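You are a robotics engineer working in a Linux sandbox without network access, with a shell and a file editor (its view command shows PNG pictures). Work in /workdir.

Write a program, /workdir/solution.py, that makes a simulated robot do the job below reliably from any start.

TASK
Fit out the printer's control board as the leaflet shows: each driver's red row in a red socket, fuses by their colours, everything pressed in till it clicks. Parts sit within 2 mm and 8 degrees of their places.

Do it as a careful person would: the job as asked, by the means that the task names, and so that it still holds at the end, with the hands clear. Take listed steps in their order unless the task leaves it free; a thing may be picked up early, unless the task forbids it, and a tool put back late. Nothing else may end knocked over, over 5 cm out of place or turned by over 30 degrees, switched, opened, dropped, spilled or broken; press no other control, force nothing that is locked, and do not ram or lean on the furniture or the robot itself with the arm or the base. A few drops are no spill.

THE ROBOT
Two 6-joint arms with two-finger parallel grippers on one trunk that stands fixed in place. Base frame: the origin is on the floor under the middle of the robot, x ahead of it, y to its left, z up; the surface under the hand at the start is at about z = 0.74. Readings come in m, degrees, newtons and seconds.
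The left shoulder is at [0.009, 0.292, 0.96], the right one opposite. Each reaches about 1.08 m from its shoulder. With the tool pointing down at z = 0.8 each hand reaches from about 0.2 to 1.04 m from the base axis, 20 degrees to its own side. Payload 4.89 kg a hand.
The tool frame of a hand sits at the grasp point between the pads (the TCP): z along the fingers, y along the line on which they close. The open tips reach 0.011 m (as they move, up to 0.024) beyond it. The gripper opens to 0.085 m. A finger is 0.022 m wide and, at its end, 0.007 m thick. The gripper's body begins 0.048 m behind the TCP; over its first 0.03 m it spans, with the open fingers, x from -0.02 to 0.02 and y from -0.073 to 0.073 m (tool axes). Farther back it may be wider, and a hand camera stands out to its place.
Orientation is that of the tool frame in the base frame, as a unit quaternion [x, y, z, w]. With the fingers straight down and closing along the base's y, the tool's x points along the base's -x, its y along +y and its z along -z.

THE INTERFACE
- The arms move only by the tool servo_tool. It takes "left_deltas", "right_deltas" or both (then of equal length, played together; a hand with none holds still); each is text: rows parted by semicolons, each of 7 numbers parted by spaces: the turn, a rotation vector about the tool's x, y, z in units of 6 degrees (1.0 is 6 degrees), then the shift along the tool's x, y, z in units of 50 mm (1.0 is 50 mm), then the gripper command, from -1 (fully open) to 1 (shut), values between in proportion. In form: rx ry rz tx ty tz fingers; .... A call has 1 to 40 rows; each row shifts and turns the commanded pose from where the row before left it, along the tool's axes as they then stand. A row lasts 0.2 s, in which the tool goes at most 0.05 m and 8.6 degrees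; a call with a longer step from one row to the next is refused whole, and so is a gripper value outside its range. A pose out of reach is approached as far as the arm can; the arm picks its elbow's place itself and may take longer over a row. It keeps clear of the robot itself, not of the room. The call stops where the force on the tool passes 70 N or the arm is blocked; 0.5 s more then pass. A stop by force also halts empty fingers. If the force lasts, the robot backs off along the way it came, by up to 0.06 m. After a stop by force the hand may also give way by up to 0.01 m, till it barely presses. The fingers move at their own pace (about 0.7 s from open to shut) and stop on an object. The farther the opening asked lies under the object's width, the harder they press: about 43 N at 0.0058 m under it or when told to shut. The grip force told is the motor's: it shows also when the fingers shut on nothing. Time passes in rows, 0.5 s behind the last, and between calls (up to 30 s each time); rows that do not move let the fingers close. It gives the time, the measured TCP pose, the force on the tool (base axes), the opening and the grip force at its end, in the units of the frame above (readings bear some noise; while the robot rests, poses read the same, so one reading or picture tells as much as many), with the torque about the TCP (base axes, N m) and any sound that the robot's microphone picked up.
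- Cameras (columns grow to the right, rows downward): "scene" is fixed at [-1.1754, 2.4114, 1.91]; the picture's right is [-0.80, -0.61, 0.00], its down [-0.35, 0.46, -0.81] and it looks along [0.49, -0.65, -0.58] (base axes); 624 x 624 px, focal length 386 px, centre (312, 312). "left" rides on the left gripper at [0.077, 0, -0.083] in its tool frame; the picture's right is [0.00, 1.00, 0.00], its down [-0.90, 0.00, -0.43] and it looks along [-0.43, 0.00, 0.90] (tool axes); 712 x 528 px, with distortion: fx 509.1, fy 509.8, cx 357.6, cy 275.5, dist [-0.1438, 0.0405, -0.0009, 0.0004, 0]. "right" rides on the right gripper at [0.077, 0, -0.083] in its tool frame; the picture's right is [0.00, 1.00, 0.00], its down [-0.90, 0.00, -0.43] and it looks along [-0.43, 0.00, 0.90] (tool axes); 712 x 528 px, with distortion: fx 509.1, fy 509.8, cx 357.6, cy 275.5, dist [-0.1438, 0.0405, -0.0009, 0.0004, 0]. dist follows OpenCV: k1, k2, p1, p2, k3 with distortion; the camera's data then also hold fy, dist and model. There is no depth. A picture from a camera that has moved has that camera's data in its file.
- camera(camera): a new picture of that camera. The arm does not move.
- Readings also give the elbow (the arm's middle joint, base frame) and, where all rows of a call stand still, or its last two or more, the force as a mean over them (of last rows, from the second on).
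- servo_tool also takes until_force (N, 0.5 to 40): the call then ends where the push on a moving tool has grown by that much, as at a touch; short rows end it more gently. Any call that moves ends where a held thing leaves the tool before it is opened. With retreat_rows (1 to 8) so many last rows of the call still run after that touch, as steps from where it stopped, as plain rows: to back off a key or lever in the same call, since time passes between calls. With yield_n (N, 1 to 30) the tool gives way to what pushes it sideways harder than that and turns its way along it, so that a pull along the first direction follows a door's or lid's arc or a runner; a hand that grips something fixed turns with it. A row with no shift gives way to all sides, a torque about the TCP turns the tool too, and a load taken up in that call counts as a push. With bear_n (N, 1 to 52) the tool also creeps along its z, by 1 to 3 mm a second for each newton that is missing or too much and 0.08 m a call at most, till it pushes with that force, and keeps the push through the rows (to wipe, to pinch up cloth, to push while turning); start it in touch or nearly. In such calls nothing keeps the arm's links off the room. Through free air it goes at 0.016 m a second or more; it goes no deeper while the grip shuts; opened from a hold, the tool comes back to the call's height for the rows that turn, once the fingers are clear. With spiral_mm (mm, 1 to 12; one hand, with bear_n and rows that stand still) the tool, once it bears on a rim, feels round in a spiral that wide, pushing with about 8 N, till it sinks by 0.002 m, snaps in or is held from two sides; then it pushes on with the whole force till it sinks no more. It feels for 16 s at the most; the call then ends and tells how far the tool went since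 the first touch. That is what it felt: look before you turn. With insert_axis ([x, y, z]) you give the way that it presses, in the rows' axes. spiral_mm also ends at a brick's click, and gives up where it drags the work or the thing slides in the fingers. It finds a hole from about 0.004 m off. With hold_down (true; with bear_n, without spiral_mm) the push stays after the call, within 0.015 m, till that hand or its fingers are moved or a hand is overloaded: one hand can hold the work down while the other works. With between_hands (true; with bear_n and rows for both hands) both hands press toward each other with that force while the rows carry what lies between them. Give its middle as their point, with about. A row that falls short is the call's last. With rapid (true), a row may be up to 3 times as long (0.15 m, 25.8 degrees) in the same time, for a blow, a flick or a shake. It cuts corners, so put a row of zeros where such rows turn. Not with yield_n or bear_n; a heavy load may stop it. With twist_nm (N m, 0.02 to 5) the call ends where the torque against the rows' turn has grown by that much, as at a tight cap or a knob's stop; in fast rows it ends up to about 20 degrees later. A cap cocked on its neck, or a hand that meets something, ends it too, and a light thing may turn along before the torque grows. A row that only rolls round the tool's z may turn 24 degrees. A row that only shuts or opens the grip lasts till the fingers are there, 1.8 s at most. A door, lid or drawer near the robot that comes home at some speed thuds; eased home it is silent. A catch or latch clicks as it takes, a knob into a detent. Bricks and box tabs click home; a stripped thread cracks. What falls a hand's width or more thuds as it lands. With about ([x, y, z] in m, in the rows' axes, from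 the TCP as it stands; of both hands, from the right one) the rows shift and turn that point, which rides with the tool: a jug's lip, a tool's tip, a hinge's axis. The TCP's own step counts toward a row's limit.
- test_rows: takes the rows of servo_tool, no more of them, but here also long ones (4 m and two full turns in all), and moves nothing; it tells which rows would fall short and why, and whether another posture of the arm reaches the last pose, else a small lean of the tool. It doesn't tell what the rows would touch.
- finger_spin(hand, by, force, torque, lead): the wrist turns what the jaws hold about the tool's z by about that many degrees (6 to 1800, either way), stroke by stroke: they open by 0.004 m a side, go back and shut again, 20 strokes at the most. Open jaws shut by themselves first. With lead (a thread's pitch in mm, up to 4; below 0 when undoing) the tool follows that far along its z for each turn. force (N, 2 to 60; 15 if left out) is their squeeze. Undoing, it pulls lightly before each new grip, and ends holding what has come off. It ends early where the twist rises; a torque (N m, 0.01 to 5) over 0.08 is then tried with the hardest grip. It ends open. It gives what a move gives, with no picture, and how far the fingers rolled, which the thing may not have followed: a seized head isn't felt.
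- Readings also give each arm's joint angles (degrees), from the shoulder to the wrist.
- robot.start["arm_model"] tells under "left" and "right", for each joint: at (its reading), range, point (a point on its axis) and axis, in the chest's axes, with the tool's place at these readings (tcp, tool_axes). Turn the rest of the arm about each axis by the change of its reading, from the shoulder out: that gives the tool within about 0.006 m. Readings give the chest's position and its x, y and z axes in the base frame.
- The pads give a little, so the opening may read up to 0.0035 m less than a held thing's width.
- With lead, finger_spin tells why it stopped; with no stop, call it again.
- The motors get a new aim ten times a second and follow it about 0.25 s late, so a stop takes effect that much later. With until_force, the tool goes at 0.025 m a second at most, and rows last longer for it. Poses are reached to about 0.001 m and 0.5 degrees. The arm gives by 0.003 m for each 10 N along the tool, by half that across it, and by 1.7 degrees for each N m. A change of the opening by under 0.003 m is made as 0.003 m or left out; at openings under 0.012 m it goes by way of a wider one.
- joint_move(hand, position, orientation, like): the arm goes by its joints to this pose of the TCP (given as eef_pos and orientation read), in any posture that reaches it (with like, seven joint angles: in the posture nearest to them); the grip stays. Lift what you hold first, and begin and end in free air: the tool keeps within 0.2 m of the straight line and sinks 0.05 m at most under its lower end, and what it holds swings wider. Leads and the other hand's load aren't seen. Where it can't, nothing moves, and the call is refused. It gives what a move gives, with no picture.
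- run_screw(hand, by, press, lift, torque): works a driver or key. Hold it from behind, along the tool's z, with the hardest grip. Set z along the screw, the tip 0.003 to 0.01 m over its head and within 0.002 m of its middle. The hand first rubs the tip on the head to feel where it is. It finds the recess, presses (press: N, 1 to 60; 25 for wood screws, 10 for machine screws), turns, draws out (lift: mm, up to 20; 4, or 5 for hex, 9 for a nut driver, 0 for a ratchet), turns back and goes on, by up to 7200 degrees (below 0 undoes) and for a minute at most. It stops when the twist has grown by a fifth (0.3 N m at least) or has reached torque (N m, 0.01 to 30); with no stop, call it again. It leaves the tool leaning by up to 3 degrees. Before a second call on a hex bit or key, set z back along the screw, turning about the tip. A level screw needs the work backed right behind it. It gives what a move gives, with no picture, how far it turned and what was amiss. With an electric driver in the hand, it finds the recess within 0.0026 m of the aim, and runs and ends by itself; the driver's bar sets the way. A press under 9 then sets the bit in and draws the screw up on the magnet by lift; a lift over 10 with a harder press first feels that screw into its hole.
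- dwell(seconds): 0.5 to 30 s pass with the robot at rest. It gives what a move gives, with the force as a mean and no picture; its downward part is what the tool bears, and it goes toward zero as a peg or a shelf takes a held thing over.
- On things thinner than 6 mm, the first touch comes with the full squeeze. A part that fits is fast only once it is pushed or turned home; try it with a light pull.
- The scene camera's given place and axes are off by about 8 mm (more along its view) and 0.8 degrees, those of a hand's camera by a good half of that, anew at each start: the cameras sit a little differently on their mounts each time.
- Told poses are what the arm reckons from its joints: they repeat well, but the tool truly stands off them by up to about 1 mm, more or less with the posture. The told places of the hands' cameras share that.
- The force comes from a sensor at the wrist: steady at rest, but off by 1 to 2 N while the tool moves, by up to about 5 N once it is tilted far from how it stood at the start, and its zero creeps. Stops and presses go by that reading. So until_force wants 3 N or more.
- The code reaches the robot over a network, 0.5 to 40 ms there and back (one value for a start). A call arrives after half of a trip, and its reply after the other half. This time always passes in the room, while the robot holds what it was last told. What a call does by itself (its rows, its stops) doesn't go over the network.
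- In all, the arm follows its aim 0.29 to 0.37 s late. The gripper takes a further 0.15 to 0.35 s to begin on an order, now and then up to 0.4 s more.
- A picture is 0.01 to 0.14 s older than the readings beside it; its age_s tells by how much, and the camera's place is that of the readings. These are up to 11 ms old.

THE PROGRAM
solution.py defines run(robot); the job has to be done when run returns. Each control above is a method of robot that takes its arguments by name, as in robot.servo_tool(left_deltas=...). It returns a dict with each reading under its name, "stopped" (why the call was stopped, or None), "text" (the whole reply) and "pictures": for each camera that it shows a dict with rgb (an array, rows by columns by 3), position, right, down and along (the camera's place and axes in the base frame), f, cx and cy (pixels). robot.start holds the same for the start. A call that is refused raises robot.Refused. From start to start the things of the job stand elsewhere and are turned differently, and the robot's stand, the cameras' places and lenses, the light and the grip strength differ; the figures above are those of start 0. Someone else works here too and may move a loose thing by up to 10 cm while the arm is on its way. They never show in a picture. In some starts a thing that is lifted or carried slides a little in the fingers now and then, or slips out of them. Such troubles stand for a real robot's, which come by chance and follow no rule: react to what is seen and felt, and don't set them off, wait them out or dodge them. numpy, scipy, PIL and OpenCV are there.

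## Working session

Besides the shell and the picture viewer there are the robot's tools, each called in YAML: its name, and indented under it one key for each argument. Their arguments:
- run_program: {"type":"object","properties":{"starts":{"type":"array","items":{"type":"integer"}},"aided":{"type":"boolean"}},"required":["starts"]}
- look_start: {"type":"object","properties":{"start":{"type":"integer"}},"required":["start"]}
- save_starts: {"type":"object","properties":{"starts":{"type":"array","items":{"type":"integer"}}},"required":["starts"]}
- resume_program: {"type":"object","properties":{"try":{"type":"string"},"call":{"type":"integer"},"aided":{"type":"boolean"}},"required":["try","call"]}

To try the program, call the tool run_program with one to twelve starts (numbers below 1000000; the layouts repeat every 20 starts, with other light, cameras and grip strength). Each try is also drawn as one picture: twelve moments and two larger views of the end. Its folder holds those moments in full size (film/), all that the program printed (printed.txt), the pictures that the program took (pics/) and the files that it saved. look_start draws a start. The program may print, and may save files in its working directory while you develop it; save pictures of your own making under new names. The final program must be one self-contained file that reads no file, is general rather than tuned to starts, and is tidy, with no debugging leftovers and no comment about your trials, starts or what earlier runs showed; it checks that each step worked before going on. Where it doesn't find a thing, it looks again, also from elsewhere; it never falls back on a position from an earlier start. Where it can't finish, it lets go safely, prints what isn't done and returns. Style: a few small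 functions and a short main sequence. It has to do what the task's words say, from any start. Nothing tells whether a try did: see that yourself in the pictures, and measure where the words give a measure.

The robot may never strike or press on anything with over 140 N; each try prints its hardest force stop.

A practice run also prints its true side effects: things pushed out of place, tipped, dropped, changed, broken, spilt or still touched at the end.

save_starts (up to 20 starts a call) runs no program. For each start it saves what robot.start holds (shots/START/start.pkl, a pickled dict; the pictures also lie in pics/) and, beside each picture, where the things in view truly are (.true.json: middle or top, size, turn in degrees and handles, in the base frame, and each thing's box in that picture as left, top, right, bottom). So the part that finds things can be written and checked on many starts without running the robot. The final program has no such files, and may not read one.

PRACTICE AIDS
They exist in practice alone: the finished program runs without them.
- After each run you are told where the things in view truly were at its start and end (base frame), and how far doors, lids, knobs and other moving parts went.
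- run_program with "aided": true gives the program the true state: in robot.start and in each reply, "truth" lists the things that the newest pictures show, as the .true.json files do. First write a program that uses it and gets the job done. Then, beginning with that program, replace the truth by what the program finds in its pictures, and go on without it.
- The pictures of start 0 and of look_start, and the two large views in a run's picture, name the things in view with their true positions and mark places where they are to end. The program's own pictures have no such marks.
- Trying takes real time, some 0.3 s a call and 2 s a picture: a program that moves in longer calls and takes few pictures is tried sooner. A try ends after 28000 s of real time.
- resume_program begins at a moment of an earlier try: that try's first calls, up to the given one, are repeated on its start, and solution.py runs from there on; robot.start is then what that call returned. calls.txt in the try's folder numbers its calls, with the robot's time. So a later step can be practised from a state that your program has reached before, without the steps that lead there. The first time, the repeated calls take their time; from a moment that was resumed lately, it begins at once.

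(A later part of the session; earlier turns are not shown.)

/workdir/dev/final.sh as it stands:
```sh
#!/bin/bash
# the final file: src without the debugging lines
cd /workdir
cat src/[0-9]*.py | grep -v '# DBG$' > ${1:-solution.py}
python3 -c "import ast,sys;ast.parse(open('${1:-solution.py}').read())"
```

```bash
cd /workdir; cp -r src bak/src_045; dev/final.sh /tmp/final.py; wc /tmp/final.py; sed -n 1,480p /tmp/final.py
```

```text
 1686 10526 82800 /tmp/final.py
"""Fit out the printer's control board: drivers, fuses, relay, terminal plugs, fan mount.

One arm does the work. Its camera is calibrated on the board, and every thing is found by fitting a
box model to pictures. Lying parts go by way of a free spot near the table's edge, where the hand
has room to tilt and take them by their top end. Poses are 4x4 matrices, in metres, in the base frame.
"""
from contextlib import suppress
from copy import copy
from dataclasses import dataclass, replace
from functools import cache, cached_property, lru_cache
from itertools import combinations, product

import cv2
import numpy as np
from scipy.ndimage import maximum_filter1d
from scipy.optimize import least_squares
from scipy.spatial.distance import cdist
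from scipy.spatial.transform import Rotation

MM = 0.001
DEGREES_MM = np.repeat([np.radians(1), MM], 3)
X, Y, Z = np.eye(3)
TABLE_Z = 0.74
SAFE_Z = TABLE_Z + 0.108


class Trouble(Exception):
    """A step that did not work out."""


# ---------------------------------------------------------------- geometry

def unit(v):
    return np.asarray(v, float) / np.linalg.norm(v, axis=-1, keepdims=True)


def turn(axis, degrees):
    return Rotation.from_rotvec(unit(axis) * np.radians(degrees)).as_matrix()


def heading(degrees):
    return np.array([np.cos(np.radians(degrees)), np.sin(np.radians(degrees)), 0.0])


def bearing(v):
    return np.degrees(np.arctan2(v[1], v[0]))


def angle(a, b):
    return np.degrees(np.arccos(np.clip(unit(a) @ unit(b), -1, 1)))


def axes(z, x):
    """The rotation with this z axis whose x axis is nearest to x."""
    z = unit(z)
    x = unit(x - z * (x @ z))
    return np.c_[x, np.cross(z, x), z]


def pose(position=(0, 0, 0), rotation=np.eye(3)):
    T = np.eye(4)
    T[:3, :3], T[:3, 3] = rotation, position
    return T


def inverse(T):
    return pose(-T[:3, :3].T @ T[:3, 3], T[:3, :3].T)


def apply(T, points):
    return points @ T[:3, :3].T + T[:3, 3]


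def shifted(T, shift):
    return pose(T[:3, 3] + shift, T[:3, :3])


def nudged(T, step, pivot):
    """T turned by the rotation vector step[:3] about the pivot and shifted by step[3:]."""
    R = Rotation.from_rotvec(step[:3]).as_matrix()
    return pose(pivot + step[3:] - R @ pivot, R) @ T


def step_to(A, B, pivot):
    """The step that nudges B to A."""
    change = A @ inverse(B)
    return np.r_[Rotation.from_matrix(change[:3, :3]).as_rotvec(), apply(change, pivot) - pivot]


def distance(A, B):
    return np.linalg.norm(A[:3, 3] - B[:3, 3])


def swivel(A, B):
    """The angle between the orientations of two poses."""
    return np.degrees(np.arccos(np.clip((np.sum(A[:3, :3] * B[:3, :3]) - 1) / 2, -1, 1)))


def span(middle, size):
    return middle - size / 2, middle + size / 2


class Shape:
    """Boxes (material, x range, y range, z range in mm) in a thing's own frame."""

    def __init__(self, boxes):
        self.boxes = list(boxes)
        self.material = np.array([list(MATERIALS).index(box[0]) for box in self.boxes])
        ranges = np.sort([box[1:] for box in self.boxes], axis=2) * MM
        self.low, self.high = ranges[..., 0], ranges[..., 1]
        self.corners = np.array([corner for box in ranges for corner in product(*box)])
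        self.middle = (self.low.min(0) + self.high.max(0)) / 2
        self.size = self.high.max(0) - self.low.min(0)
        self.radius = np.linalg.norm(self.corners - self.middle, axis=1).max()
        self.area = self.size.prod() / self.size.min() / MM ** 2

    @cached_property
    def outline(self):
        """Points along all box edges, and their directions."""
        points, directions = [], []
        for (low, high), axis in product(zip(self.low, self.high), range(3)):
            count = int((high[axis] - low[axis]) / max(self.radius / 50, 0.7 * MM))
            steps = list(zip(low, high))
            steps[axis] = np.linspace(low[axis], high[axis], count + 2)[1:-1]
            points += product(*steps)
            directions += [np.eye(3)[axis]] * 4 * count
        return np.array(points), np.array(directions)

    @cached_property
    def cloud(self):
        """Points throughout the boxes, at most 15 mm apart."""
        return np.array([point for ends in zip(self.low, self.high)
                         for point in product(*(np.linspace(a, b, 2 + int((b - a) / 0.015)) for a, b in zip(*ends)))])


@dataclass(eq=False)
class Thing:
    """A shape at a pose."""
    shape: Shape
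    pose: np.ndarray

    def at(self, T):
        return Thing(self.shape, T)

    def on(self, lines):
        """The thing with its middle where the lines (point, direction) cross. On a single line it keeps its height."""
        across = [(np.eye(3) - np.outer(way, way), point - self.middle) for point, way in lines]
        shift = np.linalg.solve(sum(A for A, _ in across) + 1e-4 * np.outer(Z, Z), sum(A @ gap for A, gap in across))
        return self.at(shifted(self.pose, shift))

    @property
    def middle(self):
        return apply(self.pose, self.shape.middle)

    @property
    def reversed(self):
        return self.at(self.pose @ pose(rotation=turn(Z, 180)))

    @property
    def corners(self):
        return apply(self.pose, self.shape.corners)

    def cast(self, origin, rays):
        """Distance, material (0 for a miss) and face axis of each ray's first hit."""
        shape, towards = self.shape, self.middle - origin
        hits = np.zeros((3, len(rays)))
        hits[0] = np.inf
        close = towards @ towards - (rays @ towards) ** 2 < shape.radius ** 2
        start = apply(inverse(self.pose), origin)
        slope = (1 / (rays[close] @ self.pose[:3, :3] + 1e-12)).T.astype(np.float32)[:, None]
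        a, b = ((side - start).T.astype(np.float32)[..., None] * slope for side in (shape.low, shape.high))
        entries = np.minimum(a, b)
        near, far = entries.max(0), np.maximum(a, b).min(0)
        near[(near > far) | (far < 0)] = np.inf
        box, ray = near.argmin(0), np.arange(near.shape[1])
        hits[:, close] = near[box, ray], shape.material[box] * np.isfinite(near[box, ray]), entries[:, box, ray].argmax(0)
        return hits

    @cached_property
    def points(self):
        return np.r_[self.corners, apply(self.pose, self.shape.outline[0])]

    def clearance(self, points, most):
        """The distance to the nearest of the points, or most if that is less."""
        shape, local = self.shape, apply(inverse(self.pose), points)
        local = local[(np.abs(local - shape.middle) < shape.size / 2 + most).all(1), None]
        return np.linalg.norm(np.maximum(np.maximum(shape.low - local, local - shape.high), 0), axis=2).min(initial=most)

    def room(self, others, most):
        """The distance to the nearest of the other things, or most if that is less."""
        reaches = [(other, other.shape.radius + most) for other in others]
        near = [other for other, reach in reaches if self.clearance(other.middle[None], reach) < reach]
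        pairs = [pair for other in near for pair in ((self, other), (other, self))]
        return min((a.clearance(b.points, most) for a, b in pairs), default=most)


# ---------------------------------------------------------------- the things

# Each material's colour relative to the table top, and how readily its pixels show each tint.
TINTS = ("pale", "dark", "red", "orange", "yellow", "green", "blue")
MATERIALS = {
    "table": ((1.0, 1.0, 1.0), {"pale": 1}),
    "steel": ((1.0, 1.0, 1.0), {"pale": 1}),
    "white": ((1.2, 1.2, 1.2), {"pale": 1}),
    "grey": ((0.6, 0.6, 0.6), {"pale": 1, "dark": 0.3}),
    "black": ((0.25, 0.25, 0.25), {"dark": 1}),
    "red": ((1.0, 0.2, 0.2), {"red": 1}),
    "orange": ((1.2, 0.65, 0.15), {"orange": 1}),
    "yellow": ((1.2, 1.05, 0.2), {"yellow": 1}),
    "gold": ((1.0, 0.8, 0.35), {"yellow": 0.5, "orange": 0.5, "pale": 0.5, "dark": 0.1}),
    "pins": ((1.0, 0.9, 0.65), {"yellow": 0.5, "orange": 0.5, "pale": 0.8, "dark": 0.1, "red": 0.1}),
    "green": ((0.3, 0.8, 0.35), {"green": 1}),
    "pcb": ((0.2, 0.35, 0.25), {"green": 0.6, "dark": 0.2, "pale": 0.7}),
    "blue": ((0.2, 0.4, 0.9), {"blue": 1, "dark": 0.1}),
}
COLOURS = np.array([colour for colour, _ in MATERIALS.values()])
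LOG_ODDS = np.log([[shown.get(tint, 0.04) for tint in TINTS] for _, shown in MATERIALS.values()])


class Part(Shape):
    """A part, upright as it sits on the board.

    It is first spotted as a patch of its colours. A keyed part fits only one way round. rests are the
    turns (axis, degrees) in which it can lie. handles are the ways to hold it: the axis along which the
    jaws close, the height and the width there, and how low the fingertips may go if it is to be put in
    that way, all in mm.
    """

    def __init__(self, name, colours, keyed, boxes, rests, handles):
        super().__init__(boxes)
        self.name, self.colours, self.keyed, self.handles = name, colours, keyed, handles
        self.patch = max(np.sort(np.ptp(box[1:], axis=1))[1:].prod() for box in boxes if box[0] == colours[0])
        turns = [turn(*rest) for rest in rests]
        self.rests = [pose([*-(R @ self.middle)[:2], -(self.corners @ R[2]).min()], R) for R in turns]


DRIVER = Part(
    "driver", ("blue", "red"), True,
    [("white", span(0, 15.2), span(0, 20.3), (2.45, 4.05)), ("blue", span(0, 10), span(0, 14), (4.05, 17))]
    + [box for colour, x in (("red", -6.35), ("black", 6.35))
       for box in ((colour, span(x, 2.5), span(0, 20.3), (0, 2.45)), (colour, span(x, 2.5), span(0, 20.3), (4.05, 5)),
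                   ("pins", span(x, 0.7), span(0, 18.8), (-6, 0)))],
    [(Y, 102), (Y, -102), (Y, 0), (X, 104), (X, -104), (X, 180)],
    [(Y, 10, 14, 5.7), (X, 10, 10, 5.7), (Y, 2.4, 20.3, None), (X, 2.4, 15.2, None), (Z, 5.5, 23, None)])
FUSES = [Part(
    f"{colour} fuse", (colour,), False,
    [(colour, span(0, 4.8), span(0, 18.6), (0, 10.5)), (colour, span(0, 5.5), span(0, 19), (10.5, 12.6))]
    + [("steel", span(0, 0.7), span(y, 5.2), (-6.5, 0)) for y in (-4.65, 4.65)],
    [(Y, 88), (X, 90), (X, 180)],
    [(Y, 7, 19, 1.5), (X, 7, 5.5, 1.5), (Y, 7, 19, None), (Z, 3, 19.1, None)])
    for colour in ("red", "blue", "yellow")]
RELAY = Part(
    "relay", ("black",), False,
    [("black", span(0, 22), span(0, 15.5), (0, 24))]
    + [("gold", span(x, 0.8), span(0, 9.8), (-7.9, 0)) for x in (-4.55, 4.55)],
    [(X, 90), (Y, 90), (X, 180)],
    [(X, 14, 22, 2), (Y, 14, 15.6, 2), (X, 12, 22, None), (Y, 12, 15.6, None), (Z, 8, 32, None)])
PLUG = Part(
    "plug", ("green",), True,
    [("green", span(0, 20.4), span(0, 11.2), (8, 22)), ("green", span(0, 19), (-2, 4.5), (0, 8))]
    + [box for x in (-7.62, -2.54, 2.54, 7.62) for box in (("steel", span(x, 3.3), span(0.45, 3.3), (21.7, 22.1)),
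                                                           ("black", span(x, 3.2), (-5.65, -4.6), (11, 15.5)))],
    [(X, 90), (X, -90), (X, 0), (Y, 90), (Y, -90), (X, 180)],
    [(Y, 18.5, 11.2, 14.6), (X, 14, 20.4, None), (Y, 14, 11.2, None), (Z, 11, 22, None)])
FAN_MOUNT = Part(
    "fan mount", ("black",), False,
    [("orange", span(0, 147.2), span(0, 43.8), (0, 4.8)), ("black", span(0, 39.5), span(0, 39.5), (4.8, 14.6))]
    + [box for x in (-80, 80) for box in (("orange", span(x, 16.8), span(0, 4), (0, 7.7)),
                                          ("orange", span(x, 4), span(0, 16.8), (0, 7.7)))],
    [(X, 0)],
    [(Y, 9, 40, 5.8), (X, 9, 40, 5.8)])
PARTS = [FAN_MOUNT, PLUG, DRIVER, *FUSES, RELAY]

# The board's frame is in the middle of its top face: x along the row of drivers, y towards that row.
BOARD_HEIGHT = 53.7 * MM
DRIVER_X, FUSE_X, PLUG_X = (-56, -28, 0, 28, 56), (-74, -48, -22), (42, 72)
BOARD = Shape(
    [("steel", span(0, 200), span(0, 110), (-53.7, -5)),
     ("pcb", span(0, 180), span(0, 96), (-1.6, 0)),
     ("white", span(12, 18.2), span(-27, 18.2), (0, 8))]
    + [box for x in DRIVER_X for box in (("red", span(x - 6.35, 4.8), span(20, 23.2), (0, 8.5)),
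                                         ("black", (x - 3.95, x + 8.75), span(20, 23.2), (0, 8.5)))]
    + [box for fuse, x in zip(FUSES, FUSE_X) for box in (("black", span(x, 6.4), span(-25, 22), (0, 9)),
                                                         (*fuse.colours, span(x, 16), span(-42.25, 7.6), (-1, 0.02)))]
    + [box for x in PLUG_X for box in (("green", span(x, 23.8), span(-30.5, 11.8), (0, 9)),
                                       ("green", span(x, 23.8), (-26, -24.6), (9, 15)))]
    + [box for x in (-80, 80) for box in (("steel", span(x, 8), span(20, 8), (0, 33)),
                                          ("steel", span(x, 4.5), span(20, 4.5), (33, 39)))])

# The fuse rack as it looks, and as an obstacle: the fingers may come down on its thin plate as on the table.
RACK_Y = (-58, 0, 58)
RACK, FLAT_RACK = (Shape([("steel", span(0, 43.5), span(0, 167.6), (-1, plate))]
                         + [("grey", span(0, 12), span(y, 26), (0, 11)) for y in RACK_Y]) for plate in (2.5, 0))


@dataclass(frozen=True)
class Seat:
    """Where a part belongs on the board, how deep it goes in, and the shift that sets it on the rim instead, in mm."""
    part: Part
    place: tuple
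    depth: float
    rim: tuple


# In the leaflet's order.
SEATS = ([Seat(DRIVER, (x, 20, 8.5), 6, (0, 5, 0)) for x in DRIVER_X]
         + [Seat(fuse, (x, -25, 9), 6.5, (0, 4.6, 0)) for fuse, x in zip(FUSES, FUSE_X)]
         + [Seat(RELAY, (12, -27, 8), 7.9, (3.3, 0, 0))]
         + [Seat(PLUG, (x, -32.15, 1), 8, (0, -4.2, 0)) for x in PLUG_X]
         + [Seat(FAN_MOUNT, (0, 20, 33), 6, (5.5, 0, 0))])


def fingertip(gap):
    """How far the fingertips reach beyond the TCP: they swing on links as the jaws close."""
    return np.sqrt(0.05715 ** 2 - (gap / 2 - 0.0051) ** 2) - 0.0328


@cache
def hand_shape(half):
    """The gripper and its camera in the tool's frame, with the jaws half mm from the middle."""
    tip = fingertip(2 * half * MM) / MM
    links = (22, 7.5, 0, 20), (22, 13, 20, 38), (27, 27, 36, 50), (39, 36, 50, 75)
    fingers = [("black", span(0, width), (side * half, side * (half + thickness)), (tip - back, tip - front))
               for side in (-1, 1) for width, thickness, front, back in links]
    return Shape(fingers + [("black", span(0, 44), span(0, 2 * max(54, half + 36)), (-90, -48)),
                            ("black", span(0, 82), span(0, 84), (-200, -88)),
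                            ("black", (-58, -27), span(0, 50), (-115, -71)),
                            ("black", (61, 101), span(0, 50), (-114, -73)),
                            ("black", (37, 101), span(0, 50), (-130, -110))])


def hand_at(tool, gap):
    return Thing(hand_shape(round(gap / MM * 2) / 4), tool)


# ---------------------------------------------------------------- pictures

class View:
    """A hand camera's picture, placed by the arm's own reading. The correction of the mount is shared with the arm."""

    def __init__(self, picture, tool, lens, mount, gap):
        self.tool, self.told, self.mount = tool, tool @ lens, mount
        self.fingers = Thing(Shape(hand_at(self.tool, gap).shape.boxes[:8]), self.tool)
        self.matrix = np.array([[picture["f"], 0, picture["cx"]], [0, picture["fy"], picture["cy"]], [0, 0, 1]])
        self.dist = np.array(picture["dist"], float)
        rgb = cv2.GaussianBlur(picture["rgb"].astype(np.float32), (0, 0), 0.7)
        self.rgb = rgb / table_colour(rgb)
        self.tint = tints(self.rgb)
        self.bare = (self.tint == 0) & (self.rgb.min(2) > 0.84 * self.rgb.max(2))
        self.changed = None

    @cached_property
    def covered(self):
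        """Where the fan mount's large orange plate shows."""
        plate = cv2.morphologyEx(np.uint8(self.tint == TINTS.index("orange")), cv2.MORPH_OPEN, np.ones((15, 15)))
        return cv2.dilate(plate, np.ones((9, 9)))

    @property
    def camera(self):
        return self.told @ mount_correction(*self.mount)

    def project(self, points):
        local = apply(inverse(self.camera), points)
        a, b = np.moveaxis(np.clip(local[..., :2] / np.maximum(local[..., 2:], 1e-3), -1.5, 1.5), -1, 0)
        k1, k2, p1, p2, k3 = self.dist
        r = a * a + b * b
        scale = 1 + r * (k1 + r * (k2 + r * k3))
        bent = np.stack([a * scale + 2 * p1 * a * b + p2 * (r + 2 * a * a),
                         b * scale + 2 * p2 * a * b + p1 * (r + 2 * b * b)], -1)
        return bent * self.matrix.diagonal()[:2] + self.matrix[:2, 2]

    def rays(self, pixels):
        flat = cv2.undistortPoints(np.reshape(pixels, (-1, 1, 2)).astype(float), self.matrix, self.dist)[:, 0]
        return unit(np.c_[flat, np.ones(len(flat))] @ self.camera[:3, :3].T)

    def on_level(self, pixels, z):
        origin, rays = self.camera[:3, 3], self.rays(pixels).reshape(*np.shape(pixels)[:-1], 3)
        return origin + rays * (z - origin[2]) / np.minimum(rays[..., 2:], -0.05)

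    def range(self, points):
        return np.linalg.norm(points - self.camera[:3, 3], axis=-1)

    def across(self, point, size):
        """How many pixels a length covers at that point."""
        return size * self.matrix[0, 0] / self.range(point)

    def inside(self, pixels, margin=0):
        return ((pixels >= margin) & (pixels <= np.array(self.tint.shape[::-1]) - 1 - margin)).all(-1)

    def cast(self, scene, rays):
        """Distance, material and face axis where the rays first meet the fingers or a thing of the scene."""
        hits = np.array([thing.cast(self.camera[:3, 3], rays) for thing in (self.fingers, *scene)])
        depth, material, face = hits[hits[:, 0].argmin(0), :, np.arange(len(rays))].T
        return depth, material.astype(int), face

    def sees(self, points, scene, margin=0):
        depth = self.cast(scene, unit(points - self.camera[:3, 3]))[0]
        return self.inside(self.project(points), margin) & (depth > self.range(points) - 0.2 * MM)


@lru_cache(16)
def mount_correction(*step):
    return nudged(np.eye(4), np.array(step), np.zeros(3))


def table_colour(rgb):
    """The commonest colour among the picture's brighter, greyish pixels."""
    pixels = rgb[::4, ::4].reshape(-1, 3) + 1
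    pixels = pixels[pixels.min(1) > 0.7 * pixels.max(1)]
    pixels = pixels[pixels.mean(1) > 0.55 * np.percentile(pixels.mean(1), 85)]
    return np.median(pixels, 0)


def tints(rgb):
    """Each pixel's index into TINTS."""
    hue, saturation, value = cv2.split(cv2.cvtColor(rgb, cv2.COLOR_RGB2HSV))
    coloured = (saturation > 0.22) & (saturation * value > 0.09)
    by_hue = np.array([2, 3, 4, 5, 6, 2])[np.digitize(hue, [15, 38, 75, 180, 290])]
    return np.where(coloured, by_hue, value < 0.42).astype(np.uint8)


def sample(image, pixels, method=cv2.INTER_LINEAR):
    pixels = pixels.astype(np.float32)
    return cv2.remap(image, pixels[..., 0], pixels[..., 1], method, borderMode=cv2.BORDER_REPLICATE)


def find_edges(view, thing, reach, scene):
    """For the thing's visible edge points: the points, picture normals, best pixels nearby, contrasts."""
    own, directions = thing.shape.outline
    keep = view.sees(apply(thing.pose, own), [thing, *scene], reach + 2)
    if not keep.any():
        return np.zeros((0, 3)), np.zeros((0, 2)), np.zeros((0, 2)), np.zeros(0)
    own, points = own[keep], apply(thing.pose, own[keep])
    pixels = view.project(points)
    along = view.project(points + 0.1 * MM * directions[keep] @ thing.pose[:3, :3].T) - pixels
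    normals = unit(along[:, ::-1] * (1, -1) + 1e-9)
    (_, behind, face), (_, ahead, other_face) = (view.cast([thing, *scene], view.rays(pixels + side * normals))
                                                 for side in (-1, 1))
    keep = (behind != ahead) | ((face != other_face) & (behind > 0))
    if not isinstance(thing.shape, Part):
        keep &= sample(view.covered, pixels[None])[0] == 0
    for side in (-4, 4):
        keep &= view.cast(scene, view.rays(pixels + side * normals))[0] > view.range(points) + 2 * MM
    change = COLOURS[ahead] - COLOURS[behind]
    plain = np.linalg.norm(change, axis=1) < 0.2
    change = unit(np.where(plain[:, None], 1.0, change - 0.5 * change.mean(1, keepdims=True)))

    offsets = np.arange(-reach - 1, reach + 1.1, 0.5)
    profiles = sample(view.rgb, pixels[:, None] + offsets[:, None] * normals[:, None])
    slopes = np.einsum("nsc,nc->ns", profiles[:, 4:] - profiles[:, :-4], change)
    offset, contrast = peaks(np.where(plain[:, None], 0.6 * np.abs(slopes), slopes), offsets[2:-2])
    return own[keep], normals[keep], (pixels + offset[:, None] * normals)[keep], contrast[keep]


def peaks(curves, offsets):
    """Place and height of each curve's best peak, preferring those near offset 0."""
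    rows, last = np.arange(len(curves)), len(offsets) - 2
    best = np.clip((curves * np.exp(-0.5 * (offsets / offsets[-1]) ** 2)).argmax(1), 1, last)
    best = np.clip(best + curves[rows[:, None], best[:, None] + (-1, 0, 1)].argmax(1) - 1, 1, last)
    before, peak, after = (curves[rows, best + k] for k in (-1, 0, 1))
    between = np.clip(0.5 * (after - before) / np.maximum(2 * peak - before - after, 1e-6), -1, 1)
    return offsets[best] + between * (offsets[1] - offsets[0]), np.maximum(peak, 0) * (peak >= np.maximum(before, after))


def solve(views, edges, thing, start, freedom, tolerance, frame):
    """The thing, moved to lay its edge points on their pixels to within about tolerance pixels.

    freedom is how far it is likely to be turned about the frame's x, y, z (degrees) and shifted along
    them (mm) from the start.
    """
    scales = freedom * DEGREES_MM
    weights = np.clip(np.concatenate([found[3] for found in edges]) / 0.25, 0, 0.5)

    def place(values):
        step = values * scales
        return nudged(start.pose, np.r_[frame @ step[:3], frame @ step[3:]], start.middle)

    def misses(values):
        T = place(values)
        errors = np.concatenate([((view.project(apply(T, points)) - pixels) * normals).sum(1)
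```

```bash
cd /workdir; sed -n 481,980p /tmp/final.py
```

```text
                                 for view, (points, normals, pixels, _) in zip(views, edges)]) / tolerance
        return np.r_[weights * np.sign(errors) * np.sqrt(np.log1p(errors ** 2)), values]

    so_far = (step_to(thing.pose, start.pose, start.middle).reshape(2, 3) @ frame).ravel() / scales
    found = least_squares(lambda change: misses(so_far + change), 0 * so_far, method="lm", ftol=1e-4, max_nfev=200)
    return thing.at(place(so_far + found.x))


def fit(views, start, freedom, scene=(), reaches=(8, 5, 3, 2), frame=np.eye(3)):
    """The thing, moved till its edges lie on the pictures' edges, searching ever fewer pixels away."""
    thing = start
    for reach in reaches:
        edges = [find_edges(view, thing, reach, scene) for view in views]
        thing = solve(views, edges, thing, start, freedom, reach / 4, frame)
    return thing


def edge_support(views, thing, scene=()):
    """From 0 to 1: how clearly the pictures show the thing's edges where they ought to be."""
    support = [np.zeros(10)]
    for view in views:
        points, _, pixels, contrast = find_edges(view, thing, 2, scene)
        misses = np.linalg.norm(view.project(apply(thing.pose, points)) - pixels, axis=1)
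        support.append(np.clip(contrast / 0.1, 0, 1) * np.exp(-0.5 * misses ** 2))
    return np.concatenate(support).mean()


def changes(view, board, earlier, earlier_board):
    """Where a view of the board differs from an earlier one from the same side by more than a shadow would."""
    pixels = np.stack(np.meshgrid(*map(np.arange, view.tint.shape[::-1])), -1)
    points = apply(earlier_board.pose @ inverse(board.pose), view.on_level(pixels, board.pose[2, 3] + 6 * MM))
    now, then = (np.log(cv2.blur(rgb, (3, 3)) + 0.06) for rgb in (view.rgb, sample(earlier.rgb, earlier.project(points))))
    differences = []
    for shift in product((-1, 0, 1), repeat=2):
        ratio = now - np.roll(then, shift, (0, 1))
        differences.append(np.linalg.norm(ratio - np.clip(ratio.mean(2, keepdims=True), -0.3, 0.1), axis=2))
    return np.float32(np.clip(np.min(differences, axis=0) / 0.15 - 0.5, 0, 1))


def pixel_grid(view, point, radius, cell, scene):
    """Rays through a square grid around the point, and there each material's log odds against the background."""
    steps = np.arange(-radius, radius + 1) * cell
    pixels = np.stack(np.meshgrid(steps, steps), -1) + view.project(point)
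    rays = view.rays(pixels)
    depth, background, _ = (values.reshape(pixels.shape[:2]) for values in view.cast(scene, rays))
    shown = np.array([sample(view.tint, pixels + cell * np.array(spot), cv2.INTER_NEAREST)
                      for spot in product((-0.25, 0.25), repeat=2)])
    usual = LOG_ODDS[background, shown] if view.changed is None else 1 - 4 * sample(view.changed, pixels)
    evidence = (LOG_ODDS[:, shown] - usual).mean(1)
    return rays.reshape(*depth.shape, 3), np.float32(evidence * (view.inside(pixels) & (depth > view.range(point))))


def colour_support(views, thing, scene=()):
    """How well the thing explains the colours: log odds summed over its area in square mm, mean of the views."""
    total = 0.0
    for view in views:
        cell = thing.shape.radius / 24
        rays, evidence = pixel_grid(view, thing.middle, 24, view.across(thing.middle, cell), scene)
        material = thing.cast(view.camera[:3, 3], rays.reshape(-1, 3))[1].astype(int)
        hit = np.flatnonzero(material)
        total += evidence.reshape(len(evidence), -1)[material[hit], hit].sum() * (cell / MM) ** 2
    return total / len(views)


def search(views, shape, rests, spot, step, scene=()):
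    """The shape in each rest and turn about the vertical where it best fits the colours near the spot, best first.

    The spot is near the shape's middle. With one view the shape stays at the height of the rest.
    """
    size, guesses = max(16, int(shape.radius / (4 * MM))), []
    slack = size * 2 // 3
    grids = [(view.camera[:3, 3], *pixel_grid(view, spot, size + slack, view.across(spot, shape.radius) / size, scene))
             for view in views]
    for rest, yaw in product(rests, range(0, 360, step)):
        thing, total, lines = Thing(shape, pose(rotation=turn(Z, yaw)) @ rest), 0, []
        for eye, rays, evidence in grids:
            window = rays[slack:-slack, slack:-slack]
            material = thing.on([(eye, window[size, size])]).cast(eye, window.reshape(-1, 3))[1].reshape(window.shape[:2])
            scores = sum(cv2.matchTemplate(evidence[m], np.float32(material == m), cv2.TM_CCORR)
                         for m in set(shape.material))
            _, score, _, (column, row) = cv2.minMaxLoc(scores)
            total += score
            lines.append((eye, rays[row + size, column + size]))
        guesses.append((total, thing.on(lines)))
    return [thing for _, thing in sorted(guesses, key=lambda guess: -guess[0])]


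def spots(view, part, level):
    """The middles, on that level, of the patches of about the part's size that have changed, or else have its tints."""
    own = [LOG_ODDS[list(MATERIALS).index(colour)].argmax() for colour in part.colours]
    mask = np.isin(view.tint, own) if view.changed is None else view.changed > 0.5
    mask = cv2.morphologyEx(np.uint8(mask), cv2.MORPH_CLOSE, np.ones((3, 3)))
    _, _, stats, centres = cv2.connectedComponentsWithStats(cv2.morphologyEx(mask, cv2.MORPH_OPEN, np.ones((3, 3))))
    return [spot for area, spot in zip(stats[1:, 4], view.on_level(centres, level)[1:])
            if 0.22 * part.patch < area / view.across(spot, MM) ** 2 < 2.5 * part.area]


def distinct(guesses, count):
    """The first few guesses that are turned differently."""
    kept = []
    for guess in guesses:
        if len(kept) < count and all(swivel(guess.pose, other.pose) > 30 for other in kept):
            kept.append(guess)
    return kept


def find_board(view, shape):
    """The board as one picture shows it at one of its greenest places, or None."""
    green = cv2.blur(np.float32(view.tint == TINTS.index("green")), (121, 121))
    rests = [pose((TABLE_Z + BOARD_HEIGHT) * Z)]
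    for _ in range(3):
        pixel = cv2.minMaxLoc(green)[3]
        spot = view.on_level(pixel, TABLE_Z + BOARD_HEIGHT / 2)
        spot = search([view], shape, rests, spot, 8)[0].middle
        guesses = distinct(search([view], shape, rests, spot, 4), 2)
        boards = [fit([view], guess, (0.3, 0.3, 5, 8, 8, 8), reaches=(16, 12, 8, 5, 3, 2)) for guess in guesses]
        board = max(boards, key=lambda board: edge_support([view], board))
        if edge_support([view], board) > 0.45 and colour_support([view], board) > 3000:
            return board
        cv2.circle(green, pixel, 130, 0, cv2.FILLED)
    return None


def levelled(board):
    """The board standing squarely on the table."""
    return board.at(pose([*board.pose[:2, 3], TABLE_Z + BOARD_HEIGHT], axes(Z, board.pose[:3, 0])))


def between_fingers(view):
    """The point midway between the fingertips as the picture shows it, in the camera's frame."""
    tips, bare = Thing(Shape(view.fingers.shape.boxes[::4]), view.tool), copy(view)
    bare.fingers = tips.at(shifted(view.tool, Z))
    seen = fit([bare], tips, (0.1, 0.1, 0.5, 1.5, 2, 1.5), reaches=(14, 10, 6, 3, 2), frame=view.tool[:3, :3])
    return apply(inverse(view.camera), seen.middle)


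def agree(sightings):
    """The one board that all (view, board in the camera's frame) sightings show once the mount is corrected, or None.

    The arm errs a little in each view. The second round also makes the fingers appear in the middle of the hand.
    """
    first, mount = sightings[0][0], sightings[0][0].mount
    start = levelled(Thing(BOARD, first.camera @ sightings[0][1]))

    def place(values):
        mount[:] = values[:6] * (0.5, 0.5, 0.5, 4, 4, 4) * DEGREES_MM
        return nudged(start.pose, np.r_[0, 0, values[6:], 0] * DEGREES_MM, start.middle)

    def misses(values, fingers):
        T = place(values)
        steps = [step_to(view.camera @ seen, T, T[:3, 3]) / DEGREES_MM for view, seen in sightings]
        aside = apply(inverse(first.tool) @ first.camera, fingers)[:, 1] / (0.1 * MM)
        return np.r_[np.ravel(steps / np.array([0.5, 0.5, 0.1, 0.6, 0.6, 0.6])), values[:6], aside]

    found = least_squares(misses, np.zeros(9), args=[np.zeros((0, 3))])
    if np.abs(found.fun).max() > 4.5:
        mount[:] = 0
        return None
    place(found.x)
    fingers = np.median([between_fingers(view) for view, _ in sightings], axis=0, keepdims=True)
    board = start.at(place(least_squares(misses, found.x, args=[fingers]).x))
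    return board
# ---------------------------------------------------------------- the table

class Table:
    """The table top with the leaflet. Its frame lies on the front edge, with x pointing away from the robot."""
    DEPTH, CELL, CLUTTER_HEIGHT = 0.52, 2 * MM, 0.065

    def __init__(self, views, board):
        centre, steps = np.r_[board.middle[:2], TABLE_Z], np.arange(-0.5, 0.5, 4 * MM)
        cells = plane(steps, steps)
        pale = np.sign(mosaic(views, centre + cells, [board], lambda view: view.bare - 0.5))
        edges = []
        for yaw in bearing(centre) + np.arange(-50, 50, 0.5):
            profile = np.histogram(cells @ heading(yaw), steps[steps < 0], weights=pale)[0]
            rise = np.correlate(profile, np.repeat([-1, 1], 4))
            edges.append((rise.max(), yaw, steps[rise.argmax() + 4]))
        _, self.yaw, offset = max(edges)
        self.pose = pose(centre + offset * heading(self.yaw), turn(Z, self.yaw))
        front = apply(inverse(self.pose), centre + cells[pale > 0])
        front = front[np.abs(front[:, 0] - 0.03) < 0.02]
        if len(front) < 100:
            raise Trouble("the table's edge is not to be seen")
        self.ends = np.percentile(front[:, 1], [0.5, 99.5])
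        self.cells = apply(self.pose, plane(np.arange(0, self.DEPTH, self.CELL), np.arange(-0.5, 0.5, self.CELL)))
        self.free = np.ones(self.cells.shape[:2])
        self.leaflet = self.find_leaflet(views, board)

    def stencil(self, image, stripes, yaws):
        """For each yaw, (score, pose) where all stripes(across, along in mm) match the cells' image, best first."""
        steps, guesses = np.arange(-115, 116) * self.CELL, []
        for yaw in yaws:
            across, along, _ = np.moveaxis(plane(steps, steps) @ turn(Z, yaw) / MM, -1, 0)
            matches = [cv2.filter2D(image, -1, stripe, borderType=cv2.BORDER_CONSTANT)
                       for stripe in stripes(across, along)]
            _, score, _, (column, row) = cv2.minMaxLoc(np.sqrt(np.maximum(matches, 0)).sum(0))
            guesses.append((score, pose(self.cells[row, column], turn(Z, self.yaw + yaw))))
        return sorted(guesses, key=lambda guess: -guess[0])

    def find_leaflet(self, views, board):
        """The leaflet's leaning face, known by the dark line at its foot. Unseen, it may be anywhere along the back."""
        def line(across, along):
            return [np.select([np.abs(along) < 210, np.abs(along) < 225], [1, -3])
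                    * np.select([np.abs(across) < 2, (np.abs(across + 8) < 4) & (np.abs(along) < 210)], [1, -0.5])]

        dark = mosaic(views, self.cells, [board], lambda view: np.minimum(10 * darkness(view, 9), 1))
        dark[:int(0.3 / self.CELL)] = 0
        (score, foot), width = self.stencil(dark, line, np.arange(-25, 25, 0.5))[0], 430
        if score < 12:
            foot, width = self.pose @ pose(max(0.41, apply(inverse(self.pose), board.corners)[:, 0].max()) * X), 4000
        return Thing(Shape([("white", (0, 2), span(0, width), (0, 297))]), foot @ pose(rotation=turn(Y, 25)))

    def holds(self, point):
        depth, side, _ = apply(inverse(self.pose), point)
        return 0 < depth < self.DEPTH and abs(side) < 0.5

    def map_clutter(self, views, scene):
        """Note the large coloured patches that no known thing accounts for."""
        coloured = np.uint8(mosaic(views, self.cells, scene, lambda view: view.tint > 1) > 0.6)
        clutter = cv2.morphologyEx(coloured, cv2.MORPH_OPEN, np.ones((7, 7)))
        self.free = np.minimum(cv2.distanceTransform(1 - clutter, cv2.DIST_L2, 3) * self.CELL, 1)

    def overhang(self, points):
        """How far each point is out over the floor. Beyond its ends the table may have neighbours."""
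        depth, side, _ = apply(inverse(self.pose), points).T
        return np.minimum(-depth, np.minimum(side - self.ends[0], self.ends[1] - side) - 0.015)

    def clearance(self, points):
        """How far the points keep from the table, its neighbours and the leaflet."""
        from_top = np.maximum(points[:, 2] - TABLE_Z, self.overhang(points) - 5 * MM)
        return min(from_top.min(), -self.under_leaflet(points).max())

    def under_leaflet(self, points):
        """How far each point would have to rise to be clear of the leaflet."""
        behind, side, _ = apply(inverse(self.leaflet.pose), points).T
        return np.minimum(2.4 * (behind + 5 * MM), 4 * (self.leaflet.shape.size[1] / 2 + 5 * MM - np.abs(side)))

    def cell(self, points):
        """The rows and columns of the cells under the points."""
        depth, side, _ = apply(inverse(self.pose), points).T
        return tuple(np.clip(np.c_[depth, side + 0.5] // self.CELL, 0, np.array(self.free.shape) - 1).astype(int).T)

    def cluttered(self, points):
        return (self.free[self.cell(points[points[:, 2] < TABLE_Z + self.CLUTTER_HEIGHT])] < 0.012).any()

    @lru_cache(1)
    def relief(self, *scene):
        """For each cell, the top of the highest thing within 12 mm of it."""
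        tops = np.float32(TABLE_Z + self.CLUTTER_HEIGHT * (self.free < 0.02))
        for box in np.concatenate([thing.corners for thing in scene]).reshape(-1, 8, 3):
            outline = cv2.convexHull(np.int32(np.column_stack(self.cell(box)[::-1])))
            tops = np.maximum(tops, cv2.fillConvexPoly(np.zeros_like(tops), outline, box[:, 2].max()))
        return cv2.dilate(tops, cv2.getStructuringElement(cv2.MORPH_ELLIPSE, (13, 13)))


def plane(xs, ys):
    return np.stack(np.broadcast_arrays(xs[:, None], ys, 0.0), -1)


def mosaic(views, cells, scene, image):
    """The mean of image(view) at each cell over the views that see it, and 0 where none does."""
    seen = np.array([view.sees(cells.reshape(-1, 3), scene).reshape(cells.shape[:2]) for view in views])
    values = [sample(np.float32(image(view)), view.project(cells)) for view in views]
    return (seen * values).sum(0) / np.maximum(seen.sum(0), 1)


def darkness(view, size):
    """From 0 to 1: how much darker than their surroundings the picture's features of under that many pixels are."""
    grey = view.rgb.mean(2) + 1e-3
    return 1 - grey / cv2.morphologyEx(grey, cv2.MORPH_CLOSE, np.ones((size, size)))


def find_rack(views, table, scene):
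    """The fuse rack, known by its three dark holders in a row, or None."""
    def holders(across, along):
        return [(np.abs(across) < 5) * np.select([np.abs(along - y) < 13, np.abs(along - y) < 26], [1.0, -1.0])
                for y in RACK_Y]

    dark = mosaic(views, table.cells + 0.01 * Z, scene, lambda view: np.minimum(darkness(view, 25), 0.5))
    dark = dark * (table.free > 0.04)
    guesses = distinct([Thing(RACK, T) for _, T in table.stencil(dark, holders, range(0, 180, 3))], 5)
    racks = [fit(views, guess, (0.01, 0.01, 2, 2, 2, 0.01), scene, (4, 3, 2)) for guess in guesses]
    rack = max(racks, key=lambda rack: edge_support(views, rack, scene))
    return Thing(FLAT_RACK, rack.pose) if edge_support(views, rack, scene) > 0.19 else None


def likeness(views, thing, scene):
    """How well the thing explains the pictures: 1 or more for the right part at the right pose."""
    return edge_support(views, thing, scene) + 0.15 * min(colour_support(views, thing, scene) / thing.shape.area, 4.5)


def reversal(views, thing, scene):
    """How much better a keyed part fits the other way round. The two look so alike that each view may shift them."""
    def score(guess):
        return np.mean([likeness([view], fit([view], guess, (0.01, 0.01, 0.5, 1, 1, 0.01), scene, (6, 4, 3, 2)), scene)
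                        for view in views])

    return score(thing.reversed) - score(thing) if thing.shape.keyed else 0


def settle(views, guesses, freedom, scene, reaches=(8, 5, 3, 2)):
    """(likeness, thing) for the guess that fits the views best, or (0, None) if none fits."""
    things = [fit(views, guess, freedom, scene, reaches) for guess in guesses]
    found = [(likeness(views, thing, scene), thing) for thing in things if edge_support(views, thing, scene) > 0.42]
    score, best = max(found, key=lambda pair: pair[0], default=(0, None))
    return score, best.reversed if best and reversal(views, best, scene) > 0.03 else best


def resting(view, part, spot, scene):
    """Likely poses for a part that rests on the table near the spot."""
    rests = [shifted(rest, TABLE_Z * Z) for rest in part.rests]
    guesses = distinct(search([view], part, rests, spot, 4 if part is FAN_MOUNT else 15, scene), 8)
    return [guess for guess in guesses if colour_support([view], guess, scene) > 0.1 * part.area]


def askew(views, part, spot, scene):
    """(likeness, thing) for a part that lies near the spot at any height and in any attitude."""
    large, views = part is FAN_MOUNT, views[:1] + [view for view in views[1:] if view.inside(view.project(spot), 25)]
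    ups = [up for up in product(range(-2, 3), repeat=3) if max(np.abs(up)) == 2 and (up[2] == 2 or not large)]
    rests = [pose(spot - R @ part.middle, R) for R in (axes(up, np.array([0.3, 0.5, 0.8])).T for up in ups)]
    guesses, best = distinct(search(views, part, rests, spot, 4 if large else 15, scene), 12), (0, None)
    for nearer in (0, 10 * MM * unit(views[0].camera[:3, 3] - spot)):
        if best[0] < 0.8:
            moved = [guess.at(shifted(guess.pose, nearer)) for guess in guesses]
            found = settle(views, moved, (10, 10, 10, 3, 3, 3), scene, (16, 12) * large + (8, 5, 3, 2))
            best = max(best, found, key=lambda pair: pair[0])
    return best


def apart(point, things):
    return all(np.hypot(*(point - thing.middle)[:2]) > 0.013 for thing in things)


def find_parts(views, table, scene, wanted):
    """The wanted parts that the pictures show best, and others that they only hint at, likeliest first."""
    found, things, hints = [], [], []
    for part, view in product(PARTS, views):
        for spot in spots(view, part, TABLE_Z + 7 * MM) if part in wanted else ():
            new = apart(spot, [thing for score, thing in found if score > 1])
            if new and table.holds(spot) and view.sees(spot[None], scene, 12)[0]:
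                guesses = resting(view, part, spot, scene)
                found.append(settle([view], guesses, (1, 1, 10, 2, 2, 0.5), scene, (5, 3, 2)))
                found += [(likeness([view], guess, scene) - 2, guess) for guess in guesses[:1]]
    for score, thing in sorted(found, key=lambda pair: -pair[0]):
        if thing and apart(thing.middle, things + hints):
            lacking = sum(other.shape is thing.shape for other in things) < wanted.count(thing.shape)
            (things if lacking and score > 0 else hints).append(thing)
    return things, hints


# ---------------------------------------------------------------- the arm

class Arm:
    """One arm with its gripper and camera. held is the part in the fingers, in the tool's frame."""
    GIVE = 0.5 * MM
    BALL = unit([way for way in product((-1, 0, 1), repeat=3) if any(way)])
    OPEN_GRIPPER = Shape(hand_shape(42.5).boxes[:10])

    def __init__(self, robot, side):
        self.robot, self.side = robot, side
        self.mount, self.clicked, self.held = np.zeros(6), False, None
        self.read(robot.start)
        self.aim, self.opening = self.tool, self.gap
        picture = robot.start["pictures"][side]
        self.lens = inverse(self.tool) @ pose(picture["position"], axes(picture["along"], np.array(picture["right"])))
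        model = robot.start["arm_model"][side]
        points, sideways = np.array(model["point"]), np.array(model["axis"][1])
        self.base = points[0] + robot.start["chest position"]
        self.upper, self.fore = (np.linalg.norm(np.cross(points[k] - points[j], sideways)) for j, k in ((1, 3), (3, 4)))
        self.offset = (points[5] - points[0]) @ sideways
        self.hand = (model["tcp"] - points[5]) @ model["tool_axes"][2]
        self.wrist = (points[6] - points[5]) @ model["axis"][5] * -np.sign(self.offset)
        self.limits = np.array(model["range"])[[0, 1, 3, 4, 5, 6]]

    def read(self, reply):
        self.reply = reply
        self.clicked |= any(sound in str(reply.get("heard")) for sound in ("snap", "click"))
        self.tool = pose(reply[f"{self.side}_eef_pos"], Rotation.from_quat(reply[f"{self.side}_orientation"]).as_matrix())
        self.gap, self.force = reply[f"{self.side}_finger_gap"], np.array(reply[f"{self.side}_force"])

    def posture(self, T):
        """For a tool pose: joint angles (elbow up), the wrist's housings, the forearm's axis, and the reach to spare."""
        along = T[:3, 2]
        centre = T[:3, 3] - self.hand * along - self.base
        swing = bearing(centre) - np.degrees(np.arcsin(np.clip(self.offset / np.hypot(*centre[:2]), -1, 1)))
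        ahead, sideways = heading(swing), heading(swing + 90)
        link = unit(np.cross(along, sideways))
        wrist = centre - self.wrist * link - self.offset * sideways
        length = np.linalg.norm(wrist)
        cosine = (length ** 2 - self.upper ** 2 - self.fore ** 2) / (2 * self.upper * self.fore)
        elbow = np.arccos(np.clip(cosine, -1, 1))
        shoulder = (np.arctan2(wrist @ ahead, wrist[2])
                    - np.arctan2(self.fore * np.sin(elbow), self.upper + self.fore * np.cos(elbow)))
        joints = np.degrees([np.radians(swing), shoulder, elbow, shoulder + elbow + np.arctan2(link[2], link @ ahead),
                             np.arccos(along @ sideways), np.arctan2(-link @ T[:3, 1], -link @ T[:3, 0])])
        forearm = np.sin(shoulder + elbow) * ahead + np.cos(shoulder + elbow) * Z
        housings = [wrist + 0.04 * forearm, wrist - 0.08 * self.offset * sideways, wrist + self.offset * sideways, centre]
        axis = wrist - np.arange(0, 0.25, 0.015)[:, None] * forearm
        return joints, self.base + housings, self.base + axis, self.upper + self.fore - length

    def bulk(self, T):
        """Points on balls that enclose the forearm's end and the wrist."""
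        return (self.posture(T)[1][:, None] + 0.05 * self.BALL).reshape(-1, 3)

    def reaches(self, T, spare=4 * MM):
        """Whether the arm can take the pose, and open its fingers there without meeting its own forearm."""
        joints, _, forearm, left = self.posture(T)
        within = (joints > self.limits[:, 0] + (5, 5, -2, 5, 5, 3)) & (joints < self.limits[:, 1] - (5, 5, 15, 5, 5, 3))
        return (left > spare and within.all() and 22 < joints[4] < 158
                and Thing(self.OPEN_GRIPPER, T).clearance(forearm, 0.08) > 0.06 + spare)

    def between(self, A, B, step):
        """Poses after A up to B on a straight line, rolling the way that the last joint can."""
        rolls = [self.posture(T)[0][5] for T in (A, B)]
        count = int(max(distance(A, B) / step, swivel(A, B) / 7.5, abs(rolls[1] - rolls[0]) / 19)) + 1
        while True:
            poses = []
            for t in np.arange(1, count + 1) / count:
                along = unit((1 - t) * A[:3, 2] + t * B[:3, 2])
                T = pose((1 - t) * A[:3, 3] + t * B[:3, 3], axes(along, np.cross(along, [0.3, 0.5, 0.8])))
                roll = self.posture(T)[0][5] - (1 - t) * rolls[0] - t * rolls[1]
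                poses.append(T @ pose(rotation=turn(Z, roll)))
            if max(map(swivel, [A] + poses, poses)) < 8.3:
                return poses
            count = int(count * 1.15) + 1

    def play(self, poses, **options):
        """Lead the tool through closely spaced poses. Tells whether it got to the end."""
        while poses:
            rows, aim, poses = [], self.aim, self.between(self.aim, poses[0], 0.045) + poses[1:]
            for T in poses[:40]:
                T = shifted(T, (T - aim)[:3, 3].round(4) - (T - aim)[:3, 3])
                step, aim = inverse(aim) @ T, T
                rows.append([*Rotation.from_matrix(step[:3, :3]).as_rotvec(degrees=True) / 6, *step[:3, 3] / 0.05,
                             np.clip(1 - self.opening / 0.0425, -1, 1)])
            text = "; ".join(" ".join(f"{value:.5f}" for value in row) for row in rows)
            try:
                self.read(self.robot.servo_tool(**{f"{self.side}_deltas": text}, **options))
            except self.robot.Refused as refusal:
                raise Trouble(f"a move was refused: {refusal}")
            self.aim = self.abreast(aim) if self.reply["stopped"] else aim
            if distance(self.aim, self.tool) > 2 * MM or swivel(self.aim, self.tool) > 1:
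                self.aim = self.tool
            self.check_grip()
            if self.reply["stopped"]:
                return False
            poses = poses[40:]
        return True

    def abreast(self, T):
        """The pose, at the tool's height."""
        return shifted(T, (self.tool - T)[2, 3] * Z)

    def check_grip(self):
        if self.held and (self.gap < 2 * MM or "left the tool" in str(self.reply["stopped"])):
            self.held = None
            raise Trouble("it is not in the fingers")

    def move(self, target, step=0.03, **options):
        return self.play(self.between(self.aim, target, step), **options)

    def bear(self, force, aside=np.zeros(3)):
        """Push straight down with that force and shift sideways. The aim stays below the tool by the arm's give."""
        aim = shifted(self.aim, aside * (1, 1, 0))
        self.play([aim] * 4, bear_n=force, insert_axis=[-float(value) for value in aim[2, :3]])
        self.aim = shifted(self.abreast(aim), -self.GIVE * force * Z)

    def jaws(self, opening):
        self.opening = opening
        self.play([self.aim])
        self.wait()

    def wait(self, seconds=0.5):
        self.read(self.robot.dwell(seconds=seconds))
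        self.check_grip()

    def look(self):
        self.wait()
        picture = self.robot.camera(camera=self.side)["pictures"][self.side]
        return View(picture, self.tool, self.lens, self.mount, self.gap)


# ---------------------------------------------------------------- the bench

DOWN = axes(-Z, -X)


def righted(T, most=30):
    """The pose with the tool tilted by no more than that many degrees."""
    excess = angle(T[:3, 2], -Z) - most
    return pose(T[:3, 3], turn(np.cross(Z, T[:3, 2]), excess) @ T[:3, :3]) if excess > 0 else T


class Bench:
    """The working arm, the seats that are still empty, and what is known of the table and the things on it."""

    def __init__(self, arm, board, seats):
        self.arm, self.board, self.seats = arm, board, seats
        self.table = self.rack = self.way_back = self.watched = None
        self.loose, self.hints, self.failures = [], [], []
```

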